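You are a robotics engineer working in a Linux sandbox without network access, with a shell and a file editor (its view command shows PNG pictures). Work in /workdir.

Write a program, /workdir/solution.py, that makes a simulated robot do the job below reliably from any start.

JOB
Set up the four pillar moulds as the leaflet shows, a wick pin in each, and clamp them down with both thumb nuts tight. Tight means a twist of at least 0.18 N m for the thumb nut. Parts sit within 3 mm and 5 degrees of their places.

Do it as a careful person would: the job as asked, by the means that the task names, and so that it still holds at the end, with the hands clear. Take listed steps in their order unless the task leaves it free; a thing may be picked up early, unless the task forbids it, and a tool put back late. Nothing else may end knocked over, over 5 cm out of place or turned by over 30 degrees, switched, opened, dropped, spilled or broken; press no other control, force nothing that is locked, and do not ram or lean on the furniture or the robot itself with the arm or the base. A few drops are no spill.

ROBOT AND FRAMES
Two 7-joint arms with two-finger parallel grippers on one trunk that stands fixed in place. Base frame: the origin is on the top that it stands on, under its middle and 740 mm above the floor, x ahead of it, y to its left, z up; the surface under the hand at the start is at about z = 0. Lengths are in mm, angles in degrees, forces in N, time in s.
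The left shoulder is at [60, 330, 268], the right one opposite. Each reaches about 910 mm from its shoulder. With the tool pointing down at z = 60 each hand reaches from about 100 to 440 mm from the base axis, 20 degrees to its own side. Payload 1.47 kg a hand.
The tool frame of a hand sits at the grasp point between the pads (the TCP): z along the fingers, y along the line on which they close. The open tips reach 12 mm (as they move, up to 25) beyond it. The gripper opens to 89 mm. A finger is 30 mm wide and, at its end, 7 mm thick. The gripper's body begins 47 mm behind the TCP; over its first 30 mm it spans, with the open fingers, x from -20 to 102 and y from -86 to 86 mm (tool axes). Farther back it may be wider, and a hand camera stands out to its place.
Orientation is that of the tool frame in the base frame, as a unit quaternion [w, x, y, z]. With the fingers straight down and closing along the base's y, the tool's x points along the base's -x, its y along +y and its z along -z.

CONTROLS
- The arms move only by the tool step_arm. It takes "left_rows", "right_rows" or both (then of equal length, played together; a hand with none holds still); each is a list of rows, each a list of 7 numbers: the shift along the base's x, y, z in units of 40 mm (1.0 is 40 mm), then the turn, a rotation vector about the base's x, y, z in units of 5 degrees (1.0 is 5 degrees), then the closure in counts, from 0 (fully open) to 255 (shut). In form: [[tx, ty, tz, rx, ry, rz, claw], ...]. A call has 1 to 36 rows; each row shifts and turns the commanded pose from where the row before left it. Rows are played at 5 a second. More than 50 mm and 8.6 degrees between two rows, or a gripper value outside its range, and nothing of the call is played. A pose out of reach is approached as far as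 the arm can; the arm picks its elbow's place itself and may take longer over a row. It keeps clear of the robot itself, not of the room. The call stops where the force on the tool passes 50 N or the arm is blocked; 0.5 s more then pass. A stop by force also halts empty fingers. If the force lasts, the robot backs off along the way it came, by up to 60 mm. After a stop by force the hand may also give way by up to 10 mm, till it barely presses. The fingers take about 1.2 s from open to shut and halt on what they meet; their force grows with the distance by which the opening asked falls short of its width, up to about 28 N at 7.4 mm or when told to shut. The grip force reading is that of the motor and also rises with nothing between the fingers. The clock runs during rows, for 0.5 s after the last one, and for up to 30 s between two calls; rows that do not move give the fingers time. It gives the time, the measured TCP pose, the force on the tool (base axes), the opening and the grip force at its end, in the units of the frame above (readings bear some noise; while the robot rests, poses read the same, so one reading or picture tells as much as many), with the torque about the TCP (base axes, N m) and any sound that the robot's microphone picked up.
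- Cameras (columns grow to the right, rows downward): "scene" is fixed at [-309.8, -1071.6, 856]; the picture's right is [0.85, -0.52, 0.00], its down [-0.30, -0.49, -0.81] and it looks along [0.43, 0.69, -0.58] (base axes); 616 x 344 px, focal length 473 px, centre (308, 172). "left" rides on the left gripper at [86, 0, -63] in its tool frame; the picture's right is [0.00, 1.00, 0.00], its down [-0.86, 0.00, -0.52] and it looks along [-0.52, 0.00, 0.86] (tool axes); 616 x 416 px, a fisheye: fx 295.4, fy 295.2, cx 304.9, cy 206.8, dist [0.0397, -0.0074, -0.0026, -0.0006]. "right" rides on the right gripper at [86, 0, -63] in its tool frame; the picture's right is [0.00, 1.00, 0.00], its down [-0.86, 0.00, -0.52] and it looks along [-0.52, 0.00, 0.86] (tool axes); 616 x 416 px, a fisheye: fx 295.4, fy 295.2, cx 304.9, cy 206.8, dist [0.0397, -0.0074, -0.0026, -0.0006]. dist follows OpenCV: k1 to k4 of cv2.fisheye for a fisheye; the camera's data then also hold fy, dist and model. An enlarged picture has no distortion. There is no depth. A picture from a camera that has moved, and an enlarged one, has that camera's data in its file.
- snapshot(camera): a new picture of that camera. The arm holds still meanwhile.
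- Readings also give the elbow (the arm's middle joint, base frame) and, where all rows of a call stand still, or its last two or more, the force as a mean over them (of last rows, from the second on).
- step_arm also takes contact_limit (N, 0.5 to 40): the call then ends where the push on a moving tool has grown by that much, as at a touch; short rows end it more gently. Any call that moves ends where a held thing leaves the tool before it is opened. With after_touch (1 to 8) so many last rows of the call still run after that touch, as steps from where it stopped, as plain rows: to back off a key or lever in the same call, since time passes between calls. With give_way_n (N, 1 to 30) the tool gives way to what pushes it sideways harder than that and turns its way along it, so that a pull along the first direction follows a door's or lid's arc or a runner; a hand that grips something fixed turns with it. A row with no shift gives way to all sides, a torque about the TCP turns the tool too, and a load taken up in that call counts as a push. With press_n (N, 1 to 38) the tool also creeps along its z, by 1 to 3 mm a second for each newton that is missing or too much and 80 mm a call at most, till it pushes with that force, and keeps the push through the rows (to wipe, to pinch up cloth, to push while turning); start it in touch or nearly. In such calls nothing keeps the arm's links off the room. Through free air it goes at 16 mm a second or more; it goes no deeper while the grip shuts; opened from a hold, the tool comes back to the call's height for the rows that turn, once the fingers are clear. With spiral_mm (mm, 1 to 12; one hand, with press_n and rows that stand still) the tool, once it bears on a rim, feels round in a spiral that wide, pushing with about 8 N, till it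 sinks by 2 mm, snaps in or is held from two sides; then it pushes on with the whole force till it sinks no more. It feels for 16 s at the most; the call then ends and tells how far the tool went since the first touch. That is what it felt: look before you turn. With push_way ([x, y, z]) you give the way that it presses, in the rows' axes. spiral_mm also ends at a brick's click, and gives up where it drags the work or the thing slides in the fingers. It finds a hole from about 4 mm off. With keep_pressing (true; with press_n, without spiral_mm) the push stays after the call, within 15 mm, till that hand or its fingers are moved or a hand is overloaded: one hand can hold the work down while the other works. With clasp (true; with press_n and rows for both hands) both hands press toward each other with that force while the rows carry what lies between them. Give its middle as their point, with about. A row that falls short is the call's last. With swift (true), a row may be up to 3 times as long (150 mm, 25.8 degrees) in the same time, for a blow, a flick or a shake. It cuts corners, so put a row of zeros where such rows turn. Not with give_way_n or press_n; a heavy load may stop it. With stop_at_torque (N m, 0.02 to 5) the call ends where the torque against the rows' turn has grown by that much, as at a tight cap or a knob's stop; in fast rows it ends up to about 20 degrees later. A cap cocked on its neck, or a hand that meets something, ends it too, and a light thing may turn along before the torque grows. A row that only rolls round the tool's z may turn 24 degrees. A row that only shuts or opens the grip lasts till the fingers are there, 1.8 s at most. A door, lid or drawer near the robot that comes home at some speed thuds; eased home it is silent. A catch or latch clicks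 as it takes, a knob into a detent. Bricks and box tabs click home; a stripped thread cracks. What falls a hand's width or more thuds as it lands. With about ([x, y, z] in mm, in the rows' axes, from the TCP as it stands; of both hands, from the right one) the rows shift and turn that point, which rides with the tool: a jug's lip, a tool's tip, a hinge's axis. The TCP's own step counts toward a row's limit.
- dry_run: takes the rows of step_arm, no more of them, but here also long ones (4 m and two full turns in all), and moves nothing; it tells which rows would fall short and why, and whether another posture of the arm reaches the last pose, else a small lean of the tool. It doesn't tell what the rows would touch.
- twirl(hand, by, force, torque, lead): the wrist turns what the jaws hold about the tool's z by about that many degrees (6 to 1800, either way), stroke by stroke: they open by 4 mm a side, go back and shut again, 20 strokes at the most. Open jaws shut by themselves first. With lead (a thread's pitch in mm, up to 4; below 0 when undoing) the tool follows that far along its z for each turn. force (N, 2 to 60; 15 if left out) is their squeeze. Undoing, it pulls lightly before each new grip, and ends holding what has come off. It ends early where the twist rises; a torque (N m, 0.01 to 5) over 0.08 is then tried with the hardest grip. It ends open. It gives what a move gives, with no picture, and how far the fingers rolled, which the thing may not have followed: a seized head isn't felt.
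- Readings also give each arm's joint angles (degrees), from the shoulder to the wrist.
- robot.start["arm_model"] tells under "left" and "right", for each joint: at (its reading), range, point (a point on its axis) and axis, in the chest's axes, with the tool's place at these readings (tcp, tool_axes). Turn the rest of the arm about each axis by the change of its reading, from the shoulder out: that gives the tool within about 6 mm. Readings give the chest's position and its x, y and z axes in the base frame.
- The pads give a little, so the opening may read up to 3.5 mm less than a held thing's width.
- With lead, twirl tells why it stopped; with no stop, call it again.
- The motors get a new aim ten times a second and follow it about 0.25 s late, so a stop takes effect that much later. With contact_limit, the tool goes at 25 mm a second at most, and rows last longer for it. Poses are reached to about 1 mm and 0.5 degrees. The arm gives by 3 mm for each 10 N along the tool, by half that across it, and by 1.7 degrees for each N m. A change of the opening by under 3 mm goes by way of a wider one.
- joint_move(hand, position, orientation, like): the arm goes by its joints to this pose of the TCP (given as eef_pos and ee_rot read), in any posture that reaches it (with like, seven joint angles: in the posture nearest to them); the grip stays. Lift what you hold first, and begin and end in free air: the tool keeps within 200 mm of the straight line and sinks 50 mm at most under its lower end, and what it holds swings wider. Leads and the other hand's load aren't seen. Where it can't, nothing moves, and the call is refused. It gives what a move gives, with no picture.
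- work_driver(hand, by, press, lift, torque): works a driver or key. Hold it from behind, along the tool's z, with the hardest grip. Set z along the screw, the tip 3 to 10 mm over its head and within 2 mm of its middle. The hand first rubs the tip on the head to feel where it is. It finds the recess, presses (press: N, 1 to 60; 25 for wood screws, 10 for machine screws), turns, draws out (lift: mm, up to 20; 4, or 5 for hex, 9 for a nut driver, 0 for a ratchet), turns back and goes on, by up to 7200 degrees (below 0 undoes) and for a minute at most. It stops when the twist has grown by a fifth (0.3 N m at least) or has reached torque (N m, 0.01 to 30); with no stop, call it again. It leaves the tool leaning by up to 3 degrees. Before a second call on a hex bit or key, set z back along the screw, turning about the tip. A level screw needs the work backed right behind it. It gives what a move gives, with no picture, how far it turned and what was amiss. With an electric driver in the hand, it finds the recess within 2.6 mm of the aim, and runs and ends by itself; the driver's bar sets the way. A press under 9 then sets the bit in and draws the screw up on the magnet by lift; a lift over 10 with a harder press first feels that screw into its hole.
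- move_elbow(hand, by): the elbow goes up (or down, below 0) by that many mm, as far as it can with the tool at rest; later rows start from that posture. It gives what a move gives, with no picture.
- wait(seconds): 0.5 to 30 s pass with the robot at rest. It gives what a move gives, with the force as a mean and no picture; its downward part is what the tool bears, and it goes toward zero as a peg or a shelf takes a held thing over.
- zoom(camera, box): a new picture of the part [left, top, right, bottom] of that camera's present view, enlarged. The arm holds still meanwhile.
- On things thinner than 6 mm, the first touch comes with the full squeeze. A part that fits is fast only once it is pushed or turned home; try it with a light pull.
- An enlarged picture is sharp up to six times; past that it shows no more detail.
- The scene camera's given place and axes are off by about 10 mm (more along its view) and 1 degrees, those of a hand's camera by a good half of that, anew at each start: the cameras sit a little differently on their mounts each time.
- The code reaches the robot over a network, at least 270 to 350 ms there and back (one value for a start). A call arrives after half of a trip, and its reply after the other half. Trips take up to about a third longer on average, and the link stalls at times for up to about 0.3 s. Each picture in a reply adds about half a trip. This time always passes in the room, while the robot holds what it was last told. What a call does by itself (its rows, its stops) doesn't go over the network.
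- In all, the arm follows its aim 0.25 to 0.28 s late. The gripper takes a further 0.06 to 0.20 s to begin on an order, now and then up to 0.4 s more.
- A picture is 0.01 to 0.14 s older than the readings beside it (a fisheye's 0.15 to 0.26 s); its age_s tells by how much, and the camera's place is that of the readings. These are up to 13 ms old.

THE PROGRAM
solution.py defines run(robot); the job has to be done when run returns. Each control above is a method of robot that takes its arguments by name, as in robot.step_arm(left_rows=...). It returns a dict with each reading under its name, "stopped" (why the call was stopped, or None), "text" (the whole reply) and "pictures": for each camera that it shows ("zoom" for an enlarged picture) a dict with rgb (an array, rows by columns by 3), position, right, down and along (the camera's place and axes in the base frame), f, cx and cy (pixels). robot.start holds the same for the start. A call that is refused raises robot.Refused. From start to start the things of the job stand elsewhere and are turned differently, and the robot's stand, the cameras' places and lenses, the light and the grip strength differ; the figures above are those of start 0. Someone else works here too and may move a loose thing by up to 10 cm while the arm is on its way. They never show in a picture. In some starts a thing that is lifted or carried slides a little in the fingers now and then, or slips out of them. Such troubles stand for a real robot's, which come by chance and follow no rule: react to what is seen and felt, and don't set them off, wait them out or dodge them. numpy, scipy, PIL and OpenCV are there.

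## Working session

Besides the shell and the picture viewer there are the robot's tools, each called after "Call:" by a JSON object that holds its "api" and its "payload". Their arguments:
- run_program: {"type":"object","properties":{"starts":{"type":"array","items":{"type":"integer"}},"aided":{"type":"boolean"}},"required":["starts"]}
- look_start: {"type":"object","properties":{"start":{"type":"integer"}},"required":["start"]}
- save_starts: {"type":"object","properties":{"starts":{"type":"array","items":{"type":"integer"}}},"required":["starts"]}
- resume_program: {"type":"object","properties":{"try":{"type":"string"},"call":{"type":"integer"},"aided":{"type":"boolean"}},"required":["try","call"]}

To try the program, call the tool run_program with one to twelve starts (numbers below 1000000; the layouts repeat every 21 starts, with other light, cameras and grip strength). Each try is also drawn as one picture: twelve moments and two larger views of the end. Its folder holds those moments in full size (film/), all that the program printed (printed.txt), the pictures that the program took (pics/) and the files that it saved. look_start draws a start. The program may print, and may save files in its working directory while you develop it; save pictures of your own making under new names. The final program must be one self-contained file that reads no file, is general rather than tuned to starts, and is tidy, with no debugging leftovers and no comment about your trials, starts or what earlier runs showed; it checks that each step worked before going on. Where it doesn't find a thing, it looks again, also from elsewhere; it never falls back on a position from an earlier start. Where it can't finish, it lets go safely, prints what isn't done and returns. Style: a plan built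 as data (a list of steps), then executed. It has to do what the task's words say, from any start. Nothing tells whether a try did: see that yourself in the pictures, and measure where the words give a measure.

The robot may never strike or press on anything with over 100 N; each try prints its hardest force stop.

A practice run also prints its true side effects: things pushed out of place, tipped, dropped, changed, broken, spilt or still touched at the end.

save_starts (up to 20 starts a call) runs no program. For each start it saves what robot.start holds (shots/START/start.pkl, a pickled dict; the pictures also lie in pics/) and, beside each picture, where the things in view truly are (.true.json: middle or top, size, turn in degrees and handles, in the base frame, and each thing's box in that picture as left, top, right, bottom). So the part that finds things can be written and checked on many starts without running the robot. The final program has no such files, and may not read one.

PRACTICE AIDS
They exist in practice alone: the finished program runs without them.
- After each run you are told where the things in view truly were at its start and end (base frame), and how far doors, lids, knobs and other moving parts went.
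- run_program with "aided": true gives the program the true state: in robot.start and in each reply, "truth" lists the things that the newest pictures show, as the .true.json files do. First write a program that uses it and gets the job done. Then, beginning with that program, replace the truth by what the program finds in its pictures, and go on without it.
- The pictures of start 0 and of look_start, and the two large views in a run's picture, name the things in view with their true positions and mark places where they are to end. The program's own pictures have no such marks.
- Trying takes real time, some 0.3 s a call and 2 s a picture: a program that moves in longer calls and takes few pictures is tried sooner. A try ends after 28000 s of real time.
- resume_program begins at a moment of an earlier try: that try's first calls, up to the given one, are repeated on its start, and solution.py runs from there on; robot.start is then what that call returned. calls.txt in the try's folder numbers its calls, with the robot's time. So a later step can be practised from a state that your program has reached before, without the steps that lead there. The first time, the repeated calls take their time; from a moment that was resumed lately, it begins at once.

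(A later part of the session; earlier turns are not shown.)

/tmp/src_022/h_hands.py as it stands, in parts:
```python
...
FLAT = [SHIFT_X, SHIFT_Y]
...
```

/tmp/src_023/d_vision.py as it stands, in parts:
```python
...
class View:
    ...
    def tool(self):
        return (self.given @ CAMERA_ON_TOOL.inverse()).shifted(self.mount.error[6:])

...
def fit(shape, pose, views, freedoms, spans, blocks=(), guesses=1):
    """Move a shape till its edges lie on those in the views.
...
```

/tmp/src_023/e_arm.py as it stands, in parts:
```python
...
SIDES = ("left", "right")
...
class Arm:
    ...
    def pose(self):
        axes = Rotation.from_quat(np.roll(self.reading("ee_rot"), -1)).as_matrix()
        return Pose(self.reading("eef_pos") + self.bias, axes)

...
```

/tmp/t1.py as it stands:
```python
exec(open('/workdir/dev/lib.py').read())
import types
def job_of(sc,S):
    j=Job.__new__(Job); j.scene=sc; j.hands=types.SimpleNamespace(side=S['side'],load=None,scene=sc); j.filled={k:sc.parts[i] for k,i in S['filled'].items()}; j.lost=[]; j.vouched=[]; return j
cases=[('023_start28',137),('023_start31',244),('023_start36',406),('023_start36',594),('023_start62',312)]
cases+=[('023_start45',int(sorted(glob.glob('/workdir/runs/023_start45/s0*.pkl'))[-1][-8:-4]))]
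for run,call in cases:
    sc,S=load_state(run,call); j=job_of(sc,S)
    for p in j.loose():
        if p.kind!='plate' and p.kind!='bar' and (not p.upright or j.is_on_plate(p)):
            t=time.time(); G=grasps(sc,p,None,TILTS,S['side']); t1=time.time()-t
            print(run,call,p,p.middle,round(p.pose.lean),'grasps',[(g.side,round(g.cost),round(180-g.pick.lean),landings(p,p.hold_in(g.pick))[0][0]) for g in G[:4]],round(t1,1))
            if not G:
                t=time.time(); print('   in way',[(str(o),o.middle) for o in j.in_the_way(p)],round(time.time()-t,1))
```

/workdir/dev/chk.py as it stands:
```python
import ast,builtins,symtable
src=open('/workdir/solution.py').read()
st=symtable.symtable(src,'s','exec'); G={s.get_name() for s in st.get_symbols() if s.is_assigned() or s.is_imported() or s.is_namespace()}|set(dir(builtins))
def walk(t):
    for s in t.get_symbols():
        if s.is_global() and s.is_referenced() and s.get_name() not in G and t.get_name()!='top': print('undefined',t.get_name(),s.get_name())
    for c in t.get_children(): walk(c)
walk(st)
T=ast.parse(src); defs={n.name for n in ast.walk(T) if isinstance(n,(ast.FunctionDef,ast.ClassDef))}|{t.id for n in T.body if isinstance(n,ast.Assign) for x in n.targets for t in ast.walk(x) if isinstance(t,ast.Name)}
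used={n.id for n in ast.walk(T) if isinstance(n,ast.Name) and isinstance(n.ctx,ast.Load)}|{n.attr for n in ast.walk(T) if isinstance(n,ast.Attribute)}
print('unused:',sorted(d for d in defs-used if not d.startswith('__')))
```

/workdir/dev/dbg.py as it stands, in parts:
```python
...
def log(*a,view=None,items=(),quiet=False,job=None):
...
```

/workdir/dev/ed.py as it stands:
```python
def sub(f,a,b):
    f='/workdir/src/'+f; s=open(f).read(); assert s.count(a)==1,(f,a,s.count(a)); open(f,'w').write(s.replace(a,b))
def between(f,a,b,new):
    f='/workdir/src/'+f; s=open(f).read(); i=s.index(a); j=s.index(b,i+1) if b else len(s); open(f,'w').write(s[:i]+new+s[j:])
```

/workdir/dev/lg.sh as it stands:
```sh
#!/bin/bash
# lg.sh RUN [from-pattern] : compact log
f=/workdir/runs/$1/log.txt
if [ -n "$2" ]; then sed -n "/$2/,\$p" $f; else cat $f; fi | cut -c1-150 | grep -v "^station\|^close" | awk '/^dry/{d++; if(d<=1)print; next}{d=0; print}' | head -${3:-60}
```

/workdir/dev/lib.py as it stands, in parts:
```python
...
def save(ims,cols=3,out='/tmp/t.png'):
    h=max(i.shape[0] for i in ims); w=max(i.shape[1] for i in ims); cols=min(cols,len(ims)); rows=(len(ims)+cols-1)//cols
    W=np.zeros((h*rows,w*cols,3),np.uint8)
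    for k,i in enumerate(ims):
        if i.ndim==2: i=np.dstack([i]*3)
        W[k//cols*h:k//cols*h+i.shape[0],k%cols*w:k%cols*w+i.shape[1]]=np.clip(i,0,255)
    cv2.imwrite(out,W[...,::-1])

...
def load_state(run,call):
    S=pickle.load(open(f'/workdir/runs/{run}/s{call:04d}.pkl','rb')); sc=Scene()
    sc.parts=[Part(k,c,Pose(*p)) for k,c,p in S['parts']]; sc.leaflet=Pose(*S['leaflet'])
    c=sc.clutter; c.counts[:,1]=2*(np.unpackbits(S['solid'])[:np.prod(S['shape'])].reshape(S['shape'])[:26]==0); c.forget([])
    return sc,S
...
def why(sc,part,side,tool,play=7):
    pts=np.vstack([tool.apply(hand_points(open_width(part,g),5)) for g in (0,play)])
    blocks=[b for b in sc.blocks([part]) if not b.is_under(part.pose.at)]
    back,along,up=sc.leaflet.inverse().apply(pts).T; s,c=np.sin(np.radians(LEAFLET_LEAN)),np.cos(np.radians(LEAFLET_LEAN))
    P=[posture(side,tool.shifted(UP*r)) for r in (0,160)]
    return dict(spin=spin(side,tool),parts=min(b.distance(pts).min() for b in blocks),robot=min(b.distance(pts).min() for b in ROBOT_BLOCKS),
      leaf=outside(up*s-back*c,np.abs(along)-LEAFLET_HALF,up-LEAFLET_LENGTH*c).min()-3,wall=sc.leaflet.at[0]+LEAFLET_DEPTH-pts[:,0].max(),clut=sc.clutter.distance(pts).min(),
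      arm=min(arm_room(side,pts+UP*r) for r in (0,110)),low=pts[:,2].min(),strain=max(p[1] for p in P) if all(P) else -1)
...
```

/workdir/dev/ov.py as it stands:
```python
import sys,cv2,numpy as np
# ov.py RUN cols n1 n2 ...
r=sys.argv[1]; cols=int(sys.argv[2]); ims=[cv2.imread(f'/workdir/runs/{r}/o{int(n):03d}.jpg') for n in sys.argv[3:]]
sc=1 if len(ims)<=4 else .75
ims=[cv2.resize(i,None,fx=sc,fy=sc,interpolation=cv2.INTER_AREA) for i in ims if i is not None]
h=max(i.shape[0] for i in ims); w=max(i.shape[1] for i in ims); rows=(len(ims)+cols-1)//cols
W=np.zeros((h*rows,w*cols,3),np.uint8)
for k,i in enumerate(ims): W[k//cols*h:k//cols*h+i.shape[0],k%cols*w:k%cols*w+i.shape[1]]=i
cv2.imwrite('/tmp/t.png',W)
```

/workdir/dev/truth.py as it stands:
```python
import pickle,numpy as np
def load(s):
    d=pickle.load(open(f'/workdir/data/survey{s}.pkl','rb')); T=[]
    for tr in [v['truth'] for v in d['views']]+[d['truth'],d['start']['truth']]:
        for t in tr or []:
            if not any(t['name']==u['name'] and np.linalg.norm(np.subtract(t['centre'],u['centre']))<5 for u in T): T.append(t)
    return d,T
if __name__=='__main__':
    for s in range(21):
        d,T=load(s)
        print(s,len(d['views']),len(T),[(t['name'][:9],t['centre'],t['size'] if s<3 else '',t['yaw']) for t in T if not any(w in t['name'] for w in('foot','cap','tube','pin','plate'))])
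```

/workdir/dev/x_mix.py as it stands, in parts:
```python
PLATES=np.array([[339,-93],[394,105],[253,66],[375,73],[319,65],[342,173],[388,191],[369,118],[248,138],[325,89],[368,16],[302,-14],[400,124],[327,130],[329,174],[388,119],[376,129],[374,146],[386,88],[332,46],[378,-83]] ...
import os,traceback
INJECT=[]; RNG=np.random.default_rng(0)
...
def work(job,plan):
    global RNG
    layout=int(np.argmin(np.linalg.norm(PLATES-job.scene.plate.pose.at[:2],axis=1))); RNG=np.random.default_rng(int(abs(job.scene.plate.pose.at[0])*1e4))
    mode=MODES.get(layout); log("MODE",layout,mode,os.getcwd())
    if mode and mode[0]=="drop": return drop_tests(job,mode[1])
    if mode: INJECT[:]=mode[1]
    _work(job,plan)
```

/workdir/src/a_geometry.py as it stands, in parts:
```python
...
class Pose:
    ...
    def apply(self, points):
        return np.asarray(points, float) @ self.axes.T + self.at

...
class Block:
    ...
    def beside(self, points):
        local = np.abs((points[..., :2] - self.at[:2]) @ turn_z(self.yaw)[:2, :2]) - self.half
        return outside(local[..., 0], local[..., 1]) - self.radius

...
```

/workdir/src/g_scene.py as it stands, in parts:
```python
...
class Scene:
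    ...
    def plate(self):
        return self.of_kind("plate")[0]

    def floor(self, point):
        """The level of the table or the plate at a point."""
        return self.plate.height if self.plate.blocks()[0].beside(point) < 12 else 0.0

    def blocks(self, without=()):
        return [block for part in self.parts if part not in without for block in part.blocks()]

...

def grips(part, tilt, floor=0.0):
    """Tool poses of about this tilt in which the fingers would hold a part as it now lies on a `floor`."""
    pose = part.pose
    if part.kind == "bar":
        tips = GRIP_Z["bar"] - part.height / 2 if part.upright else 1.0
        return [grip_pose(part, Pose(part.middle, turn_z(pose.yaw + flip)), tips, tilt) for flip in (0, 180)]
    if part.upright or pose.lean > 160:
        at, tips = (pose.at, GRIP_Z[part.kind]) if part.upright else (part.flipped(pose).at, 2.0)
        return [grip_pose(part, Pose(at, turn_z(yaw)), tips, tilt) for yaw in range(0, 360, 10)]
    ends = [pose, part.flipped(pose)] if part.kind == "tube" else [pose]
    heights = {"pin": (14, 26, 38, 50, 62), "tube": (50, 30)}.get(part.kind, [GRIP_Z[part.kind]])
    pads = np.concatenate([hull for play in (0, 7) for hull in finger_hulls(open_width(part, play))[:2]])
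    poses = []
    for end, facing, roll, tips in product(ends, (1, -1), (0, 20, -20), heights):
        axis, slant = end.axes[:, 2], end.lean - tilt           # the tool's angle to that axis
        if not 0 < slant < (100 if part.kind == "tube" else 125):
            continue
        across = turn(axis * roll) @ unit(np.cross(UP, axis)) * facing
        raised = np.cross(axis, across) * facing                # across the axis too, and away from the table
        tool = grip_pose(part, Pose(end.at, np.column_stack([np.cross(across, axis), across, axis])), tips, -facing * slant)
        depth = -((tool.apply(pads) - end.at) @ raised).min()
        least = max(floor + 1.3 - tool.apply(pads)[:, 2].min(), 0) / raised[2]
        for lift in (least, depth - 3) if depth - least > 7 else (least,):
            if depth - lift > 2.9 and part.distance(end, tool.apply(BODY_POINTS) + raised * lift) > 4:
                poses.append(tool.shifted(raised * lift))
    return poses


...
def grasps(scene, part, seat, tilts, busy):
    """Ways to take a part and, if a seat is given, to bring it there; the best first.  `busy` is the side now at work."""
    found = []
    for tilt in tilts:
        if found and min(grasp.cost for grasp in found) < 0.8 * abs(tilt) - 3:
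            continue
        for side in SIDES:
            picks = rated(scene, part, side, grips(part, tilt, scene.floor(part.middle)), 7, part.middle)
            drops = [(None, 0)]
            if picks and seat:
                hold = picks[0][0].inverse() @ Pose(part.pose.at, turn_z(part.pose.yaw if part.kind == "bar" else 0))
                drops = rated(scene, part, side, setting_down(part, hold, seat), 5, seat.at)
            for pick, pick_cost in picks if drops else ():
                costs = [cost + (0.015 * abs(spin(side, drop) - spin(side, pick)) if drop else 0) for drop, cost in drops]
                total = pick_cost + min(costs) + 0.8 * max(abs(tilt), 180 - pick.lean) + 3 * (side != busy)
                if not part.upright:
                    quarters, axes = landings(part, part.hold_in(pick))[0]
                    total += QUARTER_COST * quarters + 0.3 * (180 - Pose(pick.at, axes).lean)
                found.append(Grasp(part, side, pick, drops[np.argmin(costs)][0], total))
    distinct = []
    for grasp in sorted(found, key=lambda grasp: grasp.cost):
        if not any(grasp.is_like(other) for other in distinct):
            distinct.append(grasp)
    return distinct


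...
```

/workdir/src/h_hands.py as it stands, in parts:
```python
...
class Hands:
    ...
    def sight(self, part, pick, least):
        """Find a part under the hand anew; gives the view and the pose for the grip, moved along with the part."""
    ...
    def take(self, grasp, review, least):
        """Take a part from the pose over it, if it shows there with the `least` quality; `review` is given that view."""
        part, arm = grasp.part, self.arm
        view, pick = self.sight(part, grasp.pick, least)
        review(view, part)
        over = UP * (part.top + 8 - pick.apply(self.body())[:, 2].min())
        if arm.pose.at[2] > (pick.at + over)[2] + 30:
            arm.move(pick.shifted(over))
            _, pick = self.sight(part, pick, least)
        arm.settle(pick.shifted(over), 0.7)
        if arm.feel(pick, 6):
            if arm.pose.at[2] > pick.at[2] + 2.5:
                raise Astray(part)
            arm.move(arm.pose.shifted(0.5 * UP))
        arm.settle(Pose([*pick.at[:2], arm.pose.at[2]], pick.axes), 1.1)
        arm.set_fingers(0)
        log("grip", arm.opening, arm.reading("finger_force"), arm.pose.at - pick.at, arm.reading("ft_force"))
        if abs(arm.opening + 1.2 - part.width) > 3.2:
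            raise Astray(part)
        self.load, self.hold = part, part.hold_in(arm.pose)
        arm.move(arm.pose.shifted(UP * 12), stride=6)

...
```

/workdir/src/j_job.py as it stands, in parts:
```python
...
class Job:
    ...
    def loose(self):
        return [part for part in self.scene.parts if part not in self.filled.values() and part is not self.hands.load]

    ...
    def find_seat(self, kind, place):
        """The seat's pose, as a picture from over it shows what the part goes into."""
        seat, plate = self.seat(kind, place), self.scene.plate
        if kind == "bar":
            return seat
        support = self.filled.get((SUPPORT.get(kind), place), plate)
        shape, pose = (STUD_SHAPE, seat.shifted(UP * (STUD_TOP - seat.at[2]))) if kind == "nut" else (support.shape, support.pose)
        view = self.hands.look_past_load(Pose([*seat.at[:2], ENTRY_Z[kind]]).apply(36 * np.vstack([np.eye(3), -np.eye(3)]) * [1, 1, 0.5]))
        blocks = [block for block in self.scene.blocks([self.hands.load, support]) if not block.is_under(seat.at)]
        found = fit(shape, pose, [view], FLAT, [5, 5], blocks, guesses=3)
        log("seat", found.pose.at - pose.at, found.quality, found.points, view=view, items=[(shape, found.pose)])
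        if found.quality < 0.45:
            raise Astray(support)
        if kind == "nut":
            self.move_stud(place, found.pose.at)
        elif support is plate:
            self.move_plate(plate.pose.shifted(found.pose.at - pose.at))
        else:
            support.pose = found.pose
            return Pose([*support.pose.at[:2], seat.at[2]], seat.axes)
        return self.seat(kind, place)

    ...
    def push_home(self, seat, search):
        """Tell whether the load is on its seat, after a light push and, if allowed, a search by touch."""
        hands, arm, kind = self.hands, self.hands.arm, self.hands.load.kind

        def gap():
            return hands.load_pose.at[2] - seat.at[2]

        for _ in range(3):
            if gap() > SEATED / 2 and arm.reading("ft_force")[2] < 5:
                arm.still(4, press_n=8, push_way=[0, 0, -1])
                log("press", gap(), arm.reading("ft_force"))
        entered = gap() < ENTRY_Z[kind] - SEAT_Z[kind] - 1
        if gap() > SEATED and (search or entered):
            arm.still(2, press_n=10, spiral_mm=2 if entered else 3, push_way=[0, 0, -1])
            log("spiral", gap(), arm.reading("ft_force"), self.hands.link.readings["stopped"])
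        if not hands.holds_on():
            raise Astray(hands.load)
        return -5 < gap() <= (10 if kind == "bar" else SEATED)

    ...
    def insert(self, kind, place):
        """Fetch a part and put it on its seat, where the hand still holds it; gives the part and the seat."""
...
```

```bash
cd /workdir; dev/lg.sh 023_start45 INJECT 40; ls runs/023_start45/film | head -20
```

```text
INJECT pin [474.53 -14.37 149.41] 7 15 0.1 
TROUBLE dropped on purpose 
again ['pin'] 
likely pin [695.04 262.86   5.71] 96.0 0.64 1.0 
likely pin [415.46 -61.26  19.89] 96.0 0.62 1.0 
likely pin [413.11 -62.09  15.8 ] 96.0 0.61 1.0 
likely pin [410.55 -60.97  22.03] 96.0 0.61 1.0 
likely pin [410.54 -60.92  22.06] 96.0 0.61 1.0 
likely pin [709.73 266.37   7.09] 96.0 0.53 1.0 
likely pin [415.49 -60.13  20.69] 96.0 0.5 1.0 
likely pin [415.28 -59.4   22.06] 96.0 0.5 1.0 
likely pin [376.81 -69.01  24.45] 96.0 0.49 1.0 
likely pin [376.57 -68.46  23.96] 96.0 0.47 1.0 
likely pin [ 117.21 -345.87   50.  ] 0.0 0.46 1.0 
STEP set in the pin of the red mould call 273 t=572
== pin left 0.22 -120.0 0.0 587.3 [ 27.  40.  38.  85. -25.  64. 129.] 
see pin [-0.67  0.56  0.  ] 0.83 [062]
grip 4.8 18.5 [ 0.85  1.06 -0.81] [-1.7  0.2 -0.1] 
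hold [ 0.   -0.14 -0.63] [ 0. -0. -0.] 0.92 0.92 [063]
seat [ 1.41 -0.02  0.  ] 0.9 64 [064]
ready [-0.61  0.46  0.69] [ 0.21 -0.1   0.15] 
touch [0.29 0.46 0.29] [-0.5  0.9  0.5] 
check [-0.14 -0.02 -1.11] 0.42 0.97 [065]
STEP set in the pin of the yellow mould call 295 t=614
== pin right 3.31 90.0 0.0 631.2 [-42.  -7.  44. 140.   7.  46.  87.] 
see pin [0.9  0.19 0.  ] 0.79 [066]
grip 4.7 18.2 [-0.68  1.58 -0.67] [ 0.4  0.2 -0.1] 
hold [-0.01 -0.49 -0.69] [ 0. -0.  0.] 0.95 0.95 [067]
seat [ 1.27 -1.49  0.  ] 0.97 96 [068]
ready [-0.3   0.04  0.59] [0.   0.02 0.01] 
touch [-0.6   0.04  3.19] [ 0.1 -0.5 -0.8] 
press -0.3 [-1.8 -2.6  9.5] 
check [-0.21  1.01 -1.13] 0.06 0.97 [069]
STEP set in the pin of the green mould call 320 t=660
park ('right', array([  2.3,  25.7,  58.8, 108.1, -25.5,  59.8, 110.3])) 
== pin right 2.25 -120.0 0.0 678.5 [-28. -23.  37. 150.  18.  51. -65.] 
see pin [0.56 0.93 0.  ] 0.84 [070]
grip 4.9 18.2 [-1.29  0.48  0.51] [ 0.  -0.7 -0.5] 
hold [ 0.03  0.07 -2.46] [-0.  0.  0.] 0.91 0.91 [071]
seat [2.32 0.26 0.  ] 0.83 90 [072]
00_0s.png
01_35s.png
02_63s.png
03_127s.png
04_188s.png
05_245s.png
06_348s.png
07_434s.png
08_631s.png
09_897s.png
10_998s.png
11_1150s.png
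```

```bash
cd /workdir; grep -n "^study" runs/023_start45/log.txt | head -8; cat > /tmp/t2.py <<'EOF'
exec(open('/tmp/t1.py').read().split('cases=')[0])
sc,S=load_state('023_start45',519); j=job_of(sc,S)
p=[p for p in j.loose() if p.kind=='pin'][0]
print(p.pose.at,p.pose.axes[:,2],sc.plate.pose.at,sc.plate.pose.yaw,sc.floor(p.middle))
for k,v in j.filled.items(): print(k,v.pose.at)
for tilt in (0,20,40,50):
    T=grips(p,tilt,sc.floor(p.middle)); print(tilt,len(T))
    R=[]
    for t in T:
        for side in SIDES:
            w=why(sc,p,side,t); R.append((min(w['parts'],w['clut']),side,w,t))
    R.sort(key=lambda r:-r[0])
    for r in R[:3]: print('  ',r[1],{k:round(float(v),1) for k,v in r[2].items()})
EOF
python3 /tmp/t2.py; python3 dev/ov.py 023_start45 3 $(grep "^study" runs/023_start45/log.txt | head -3 | sed 's/.*\[\([0-9]*\)\]$/\1/' | sed 's/^0*//')
```

```text
65:study red foot [146.23  15.12   0.24] 0.0 0.17 0.99 1.0 [031]
66:study red foot [146.23  15.12   0.24] 0.0 0.17 0.99 1.0 [032]
67:study red foot [146.23  15.12   0.24] 0.0 0.17 0.99 1.0 [033]
199:study pin [461.08 -52.92   9.56] 12.78 80.4 0.73 1.0 [078]
200:study pin [461.08 -52.92   9.56] 12.78 80.4 0.73 1.0 [079]
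201:study pin [461.08 -52.92   9.56] 12.78 80.4 0.73 1.0 [080]
209:study pin [460.51 -52.94  10.19] 12.59 79.36 0.82 1.0 [085]
210:study pin [460.51 -52.94  10.19] 12.59 79.36 0.82 1.0 [086]
[460.6  -53.05   9.14] [-0.96 -0.18  0.22] [373.8   72.76   0.  ] -88.65651310696946 16.0
('foot', 'red') [372.89 172.18  10.  ]
('foot', 'yellow') [374.14  98.35  10.  ]
('foot', 'green') [374.78  31.44  10.  ]
('foot', 'blue') [376.23 -31.7   10.  ]
('pin', 'red') [372.78 172.47  15.  ]
('pin', 'yellow') [374.53  99.1   15.  ]
('pin', 'green') [375.35  29.85  15.  ]
0 20
   left {'spin': 58.9, 'parts': -0.1, 'robot': 254.9, 'leaf': 113.5, 'wall': 276.2, 'clut': 95.4, 'arm': 217.9, 'low': 17.3, 'strain': 7.9}
   right {'spin': 333.2, 'parts': -0.1, 'robot': 254.9, 'leaf': 113.5, 'wall': 276.2, 'clut': 95.4, 'arm': 262.9, 'low': 17.3, 'strain': 6.0}
   left {'spin': 57.8, 'parts': -0.1, 'robot': 266.4, 'leaf': 102.8, 'wall': 264.2, 'clut': 83.2, 'arm': 228.3, 'low': 17.3, 'strain': 5.6}
20 16
   left {'spin': 239.4, 'parts': 0.0, 'robot': 245.0, 'leaf': 115.7, 'wall': 266.6, 'clut': 93.8, 'arm': 168.0, 'low': 17.3, 'strain': 39.1}
   right {'spin': 152.9, 'parts': 0.0, 'robot': 245.0, 'leaf': 115.7, 'wall': 266.6, 'clut': 93.8, 'arm': 213.0, 'low': 17.3, 'strain': 54.0}
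   left {'spin': 59.4, 'parts': -0.8, 'robot': 228.9, 'leaf': 116.4, 'wall': 310.4, 'clut': 93.6, 'arm': 169.6, 'low': 17.3, 'strain': 39.1}
40 12
   left {'spin': 242.0, 'parts': -1.9, 'robot': 156.6, 'leaf': 141.3, 'wall': 330.1, 'clut': 116.4, 'arm': 88.3, 'low': 23.6, 'strain': 86.2}
   right {'spin': 151.2, 'parts': -1.9, 'robot': 156.6, 'leaf': 141.3, 'wall': 330.1, 'clut': 116.4, 'arm': 133.3, 'low': 23.6, 'strain': 62.3}
   left {'spin': 59.7, 'parts': -2.0, 'robot': 171.0, 'leaf': 118.9, 'wall': 313.6, 'clut': 92.2, 'arm': 106.7, 'low': 17.3, 'strain': 62.4}
50 8
   left {'spin': 60.9, 'parts': -2.3, 'robot': 120.2, 'leaf': 130.6, 'wall': 324.9, 'clut': 104.3, 'arm': 77.1, 'low': 10.8, 'strain': 82.2}
   right {'spin': 331.9, 'parts': -2.3, 'robot': 120.2, 'leaf': 130.6, 'wall': 324.9, 'clut': 104.3, 'arm': 122.1, 'low': 10.8, 'strain': 66.2}
   left {'spin': 242.1, 'parts': -2.3, 'robot': 108.5, 'leaf': 140.5, 'wall': 336.2, 'clut': 116.6, 'arm': 68.2, 'low': 17.3, 'strain': 90.4}
```

View /tmp/t.png

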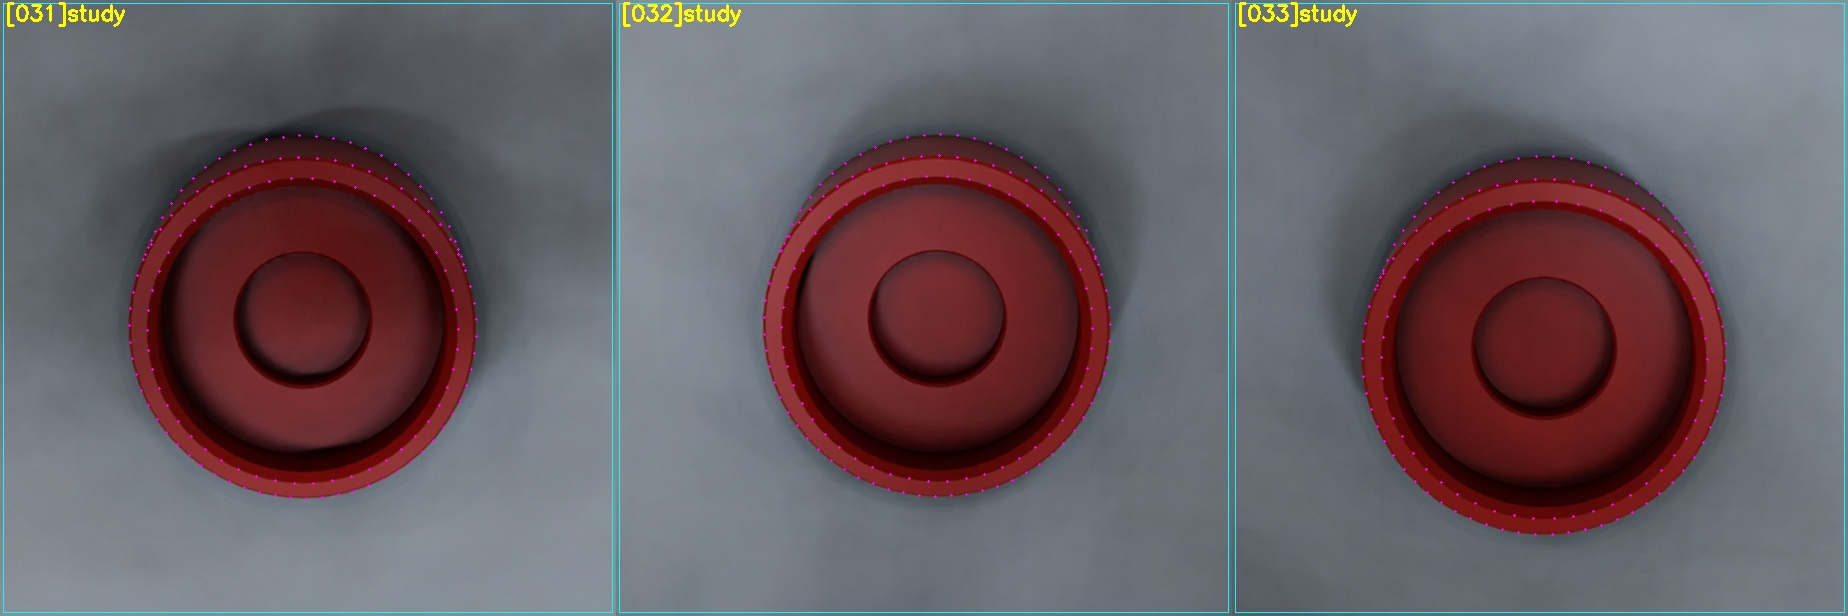

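```bash
cd /workdir; cat > /tmp/e2.py <<'EOF'
import sys; sys.path.insert(0,'dev')
from ed import *
sub('g_scene.py','''    def floor(self, point):
        """The level of the table or the plate at a point."""
        return self.plate.height if self.plate.blocks()[0].beside(point) < 12 else 0.0
''','''    def floor(self, points):
        """The level of the table or the plate under points."""
        return self.plate.height * (self.plate.blocks()[0].beside(points) < 4)
''')
sub('g_scene.py','''def grips(part, tilt, floor=0.0):
    """Tool poses of about this tilt in which the fingers would hold a part as it now lies on a `floor`."""''','''def grips(scene, part, tilt):
    """Tool poses of about this tilt in which the fingers would hold a part as it now lies."""''')
sub('g_scene.py','''        depth = -((tool.apply(pads) - end.at) @ raised).min()
        least = max(floor + 1.3 - tool.apply(pads)[:, 2].min(), 0) / raised[2]
''','''        corners = tool.apply(pads)
        depth = -((corners - end.at) @ raised).min()
        least = max((scene.floor(corners) + 1.3 - corners[:, 2]).max(), 0) / raised[2]
''')
sub('g_scene.py','grips(part, tilt, scene.floor(part.middle))','grips(scene, part, tilt)')
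EOF
python3 /tmp/e2.py; python3 /tmp/t1.py
```

```text
023_start28 137 pin [ 550.82 -152.36    8.11] 95 grasps [('right', 137, 0, 1), ('left', 139, 0, 1), ('right', 143, 10, 1), ('left', 145, 20, 1)] 3.0
023_start31 244 pin [ 514.39 -240.11    7.97] 95 grasps [('right', 108, 0, 1), ('right', 114, 10, 1), ('left', 116, 10, 1), ('right', 133, 28, 1)] 2.9
023_start36 406 blue foot [343.75 359.3   20.2 ] 90 grasps [] 2.2
   in way [('red tube', array([300.26, 360.06,  44.61]))] 4.2
023_start36 594 nut [136.26  -8.31  13.96] 90 grasps [('right', 102, 0, 1), ('left', 106, 0, 1), ('right', 110, 0, 1), ('left', 114, 0, 1)] 1.7
023_start62 312 blue tube [423.27 -12.72  30.08] 90 grasps [('right', 50, 40, 0), ('right', 51, 40, 0), ('left', 51, 40, 0), ('left', 53, 40, 0)] 4.5
023_start45 519 pin [412.63 -62.03  19.99] 77 grasps [('right', 157, 30, 1), ('left', 160, 30, 1)] 2.4
```

```bash
cd /workdir; grep -n -B4 -A3 "TROUBLE the blue foot" runs/023_start67/log.txt | cut -c1-160 | head -30; grep -n -B5 -A3 "TROUBLE the blue cap" runs/023_start51/log.txt | cut -c1-160 | head -30; grep -n "\[099\]\|\[161\]" runs/023_start28/log.txt
```

```text
118-spiral -1.21 [-1.7  0.7  9.3] None 
119-check [-1.96 -1.65  2.47] 1.19 0.5 [059]
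120-check [-2.89  1.79  0.92] 5.8 0.67 [060]
121-check [-1.63  2.27 -0.14] 0.8 0.52 [061]
122:TROUBLE the blue foot is not where it was 
123-station left [062]
124-station right [063]
125-station right [064]
--
138-park ('right', array([ -4.1, -38.8,  73.7, 156.1,  46.5,  49.1,  79.9])) 
139-== blue foot right 17.82 -120.0 10.0 674.2 [  5. -57.  57. 160.  56.  62. -40.] 
140-see blue foot [-2.97  2.02  0.  ] 1.0 [072]
141-see blue foot [-2.97  5.47  0.  ] 0.0 [073]
142:TROUBLE the blue foot is not where it was 
143-station right [074]
144-station right [075]
145-station left [076]
588-check [ 0.38  0.49 -0.39] 0.2 0.88 [134]
589-STEP set in the cap of the blue mould call 972 t=1498
590-== blue cap right 1.55 -210.0 0.0 1505.1 [ 25. -32.  52. 151.  31.  54.  83.] 
591-see blue cap [ 0.51 -0.22  0.  ] 1.0 [135]
592-see blue cap [ 0.35 -0.59  0.  ] 0.48 [136]
593:TROUBLE the blue cap is not where it was 
594-station right [137]
595-station right [138]
596-station left [139]
195:study pin [394.61 -33.68  -8.25] 17.01 2.26 0.57 0.49 [099]
311:study blue foot [374.25  16.01  20.91] 179.88 168.68 0.86 0.59 [161]
```

```bash
cd /workdir; cat > /tmp/t3.py <<'EOF'
exec(open('/workdir/dev/lib.py').read())
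ims=[cv2.imread(f'/workdir/runs/{r}/o{n:03d}.jpg')[...,::-1] for r,n in (('023_start67',59),('023_start67',72),('023_start67',73),('023_start67',60),('023_start51',135),('023_start51',136))]
save(ims,3)
EOF
python3 /tmp/t3.py; sed -n 108,141p runs/023_start67/log.txt | cut -c1-150
```

```text
STEP set in the foot of the blue mould call 233 t=461
== blue foot left 15.74 -180.0 10.0 473.2 [-10. -24.   6. 158.   5.  37.  -8.] 
see blue foot [0.28 0.43 0.  ] 1.0 [055]
see blue foot [ 0.29 -0.18  0.  ] 0.99 [056]
grip 39.6 27.1 [-0.39 -0.37  0.78] [-0.3  0.  -0.4] 
hold [-0.6  -0.15 -0.25] [ 0.   -0.64 -0.  ] 0.73 0.73 [057]
seat [ 0.62 -0.57  0.  ] 1.0 26 [058]
ready [ 0.65  0.48 -0.23] [0.02 0.03 0.15] 
touch [ 0.95 -0.32  4.47] [-0.8  0.4  1. ] 
press 3.37 [-3.7  3.6  7.2] 
spiral -1.21 [-1.7  0.7  9.3] None 
check [-1.96 -1.65  2.47] 1.19 0.5 [059]
check [-2.89  1.79  0.92] 5.8 0.67 [060]
check [-1.63  2.27 -0.14] 0.8 0.52 [061]
TROUBLE the blue foot is not where it was 
station left [062]
station right [063]
station right [064]
station right [065]
again ['blue foot'] 
park ('right', array([-24.3, -31.9,  68. , 134.7,  33.7,  62.6,  95.1])) 
study blue foot [314.38 -37.37  10.16] -61.94 2.16 0.92 0.99 [066]
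study blue foot [314.38 -37.37  10.16] -61.94 2.16 0.92 0.99 [067]
study blue foot [314.38 -37.37  10.16] -61.94 2.16 0.92 0.99 [068]
STEP set in the foot of the blue mould call 297 t=603
== blue foot right 13.37 70.0 0.0 620.6 [-35. -42.  78. 138.  48.  63. 122.] 
see blue foot [-0.06  0.33  0.  ] 0.67 [069]
see blue foot [ 0.18 -1.3   0.  ] 0.65 [070]
grip 40.2 27.1 [-0.25  0.1   1.09] [-3.3  1.8  0.8] 
hold [ 1.43 -0.36 -0.93] [-0.   -4.13  0.  ] 0.51 0.61 [071]
park ('right', array([ -4.1, -38.8,  73.7, 156.1,  46.5,  49.1,  79.9])) 
== blue foot right 17.82 -120.0 10.0 674.2 [  5. -57.  57. 160.  56.  62. -40.] 
see blue foot [-2.97  2.02  0.  ] 1.0 [072]
see blue foot [-2.97  5.47  0.  ] 0.0 [073]
```

View /tmp/t.png

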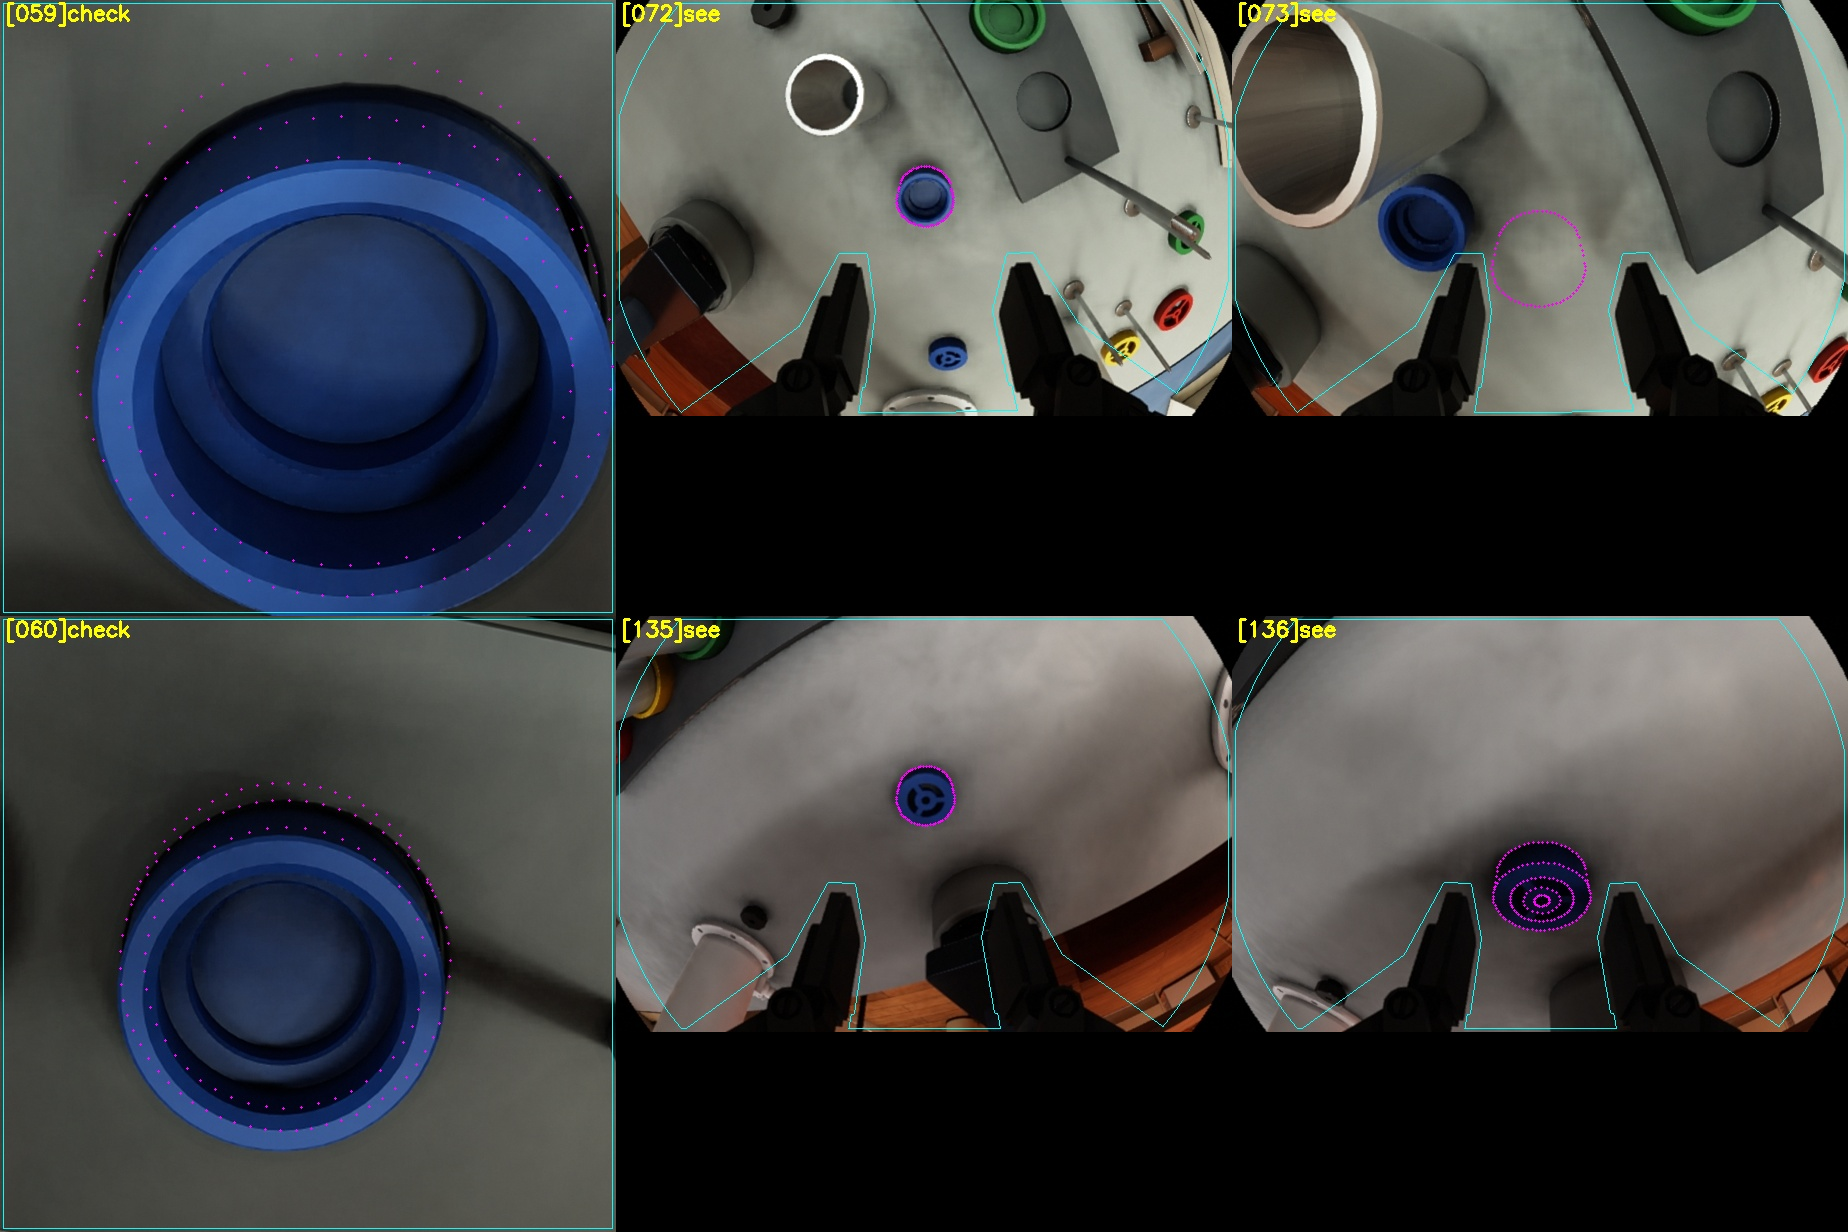

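```bash
cd /workdir; cat > /tmp/e3.py <<'EOF'
import sys; sys.path.insert(0,'dev')
from ed import *
sub('h_hands.py','''            _, pick = self.sight(part, pick, least)
''','''            _, pick = self.sight(part, pick, 0.6 * least)
''')
sub('j_job.py','found = fit(shape, pose, [view], FLAT, [5, 5], blocks, guesses=3)','found = fit(shape, pose, [view], FLAT, [6, 6], blocks, guesses=3)')
EOF
python3 /tmp/e3.py
python3 - <<'EOF'
s=open('/workdir/dev/x_mix.py').read()
i=s.index('    layout=int(np.argmin'); j=s.index('    if mode and mode[0]=="drop"')
s=s[:i]+'''    start=int(os.getcwd().split('start')[-1]); RNG=np.random.default_rng(start)
    mode=MODES.get(start); log("MODE",start,mode)
'''+s[j:]
s=s[s.index('import os,traceback'):].replace("for _ in range(3):\n                        if part.upright","for _ in range(6):\n                        if part.upright")
open('/workdir/dev/x_mix.py','w').write(s)
EOF
cat > /tmp/modes.py <<'EOF'
MODES={70:("drop",["pin","bar","tube","cap","pin","nut"]),73:("drop",["pin","foot","nut","pin","bar","tube"]),
 66:("inj",[("pin",None),("cap","green")]),72:("inj",[("tube","yellow"),("nut",None)]),74:("inj",[("foot","green"),("bar",None)]),79:("inj",[("pin",None),("tube","green")])}
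EOF
dev/build.sh dev/dbg.py dev/x_mix.py /tmp/modes.py; python3 dev/chk.py; rm -rf /tmp/src_024; cp -r src /tmp/src_024; python3 dev/surv.py 023_start56 2>&1 | tail -3
```

```text
2377 solution.py
unused: ['run']
023_start56 missing [] diff [] lowest [('pin', 0.82), ('pin', 0.83)] 70
```

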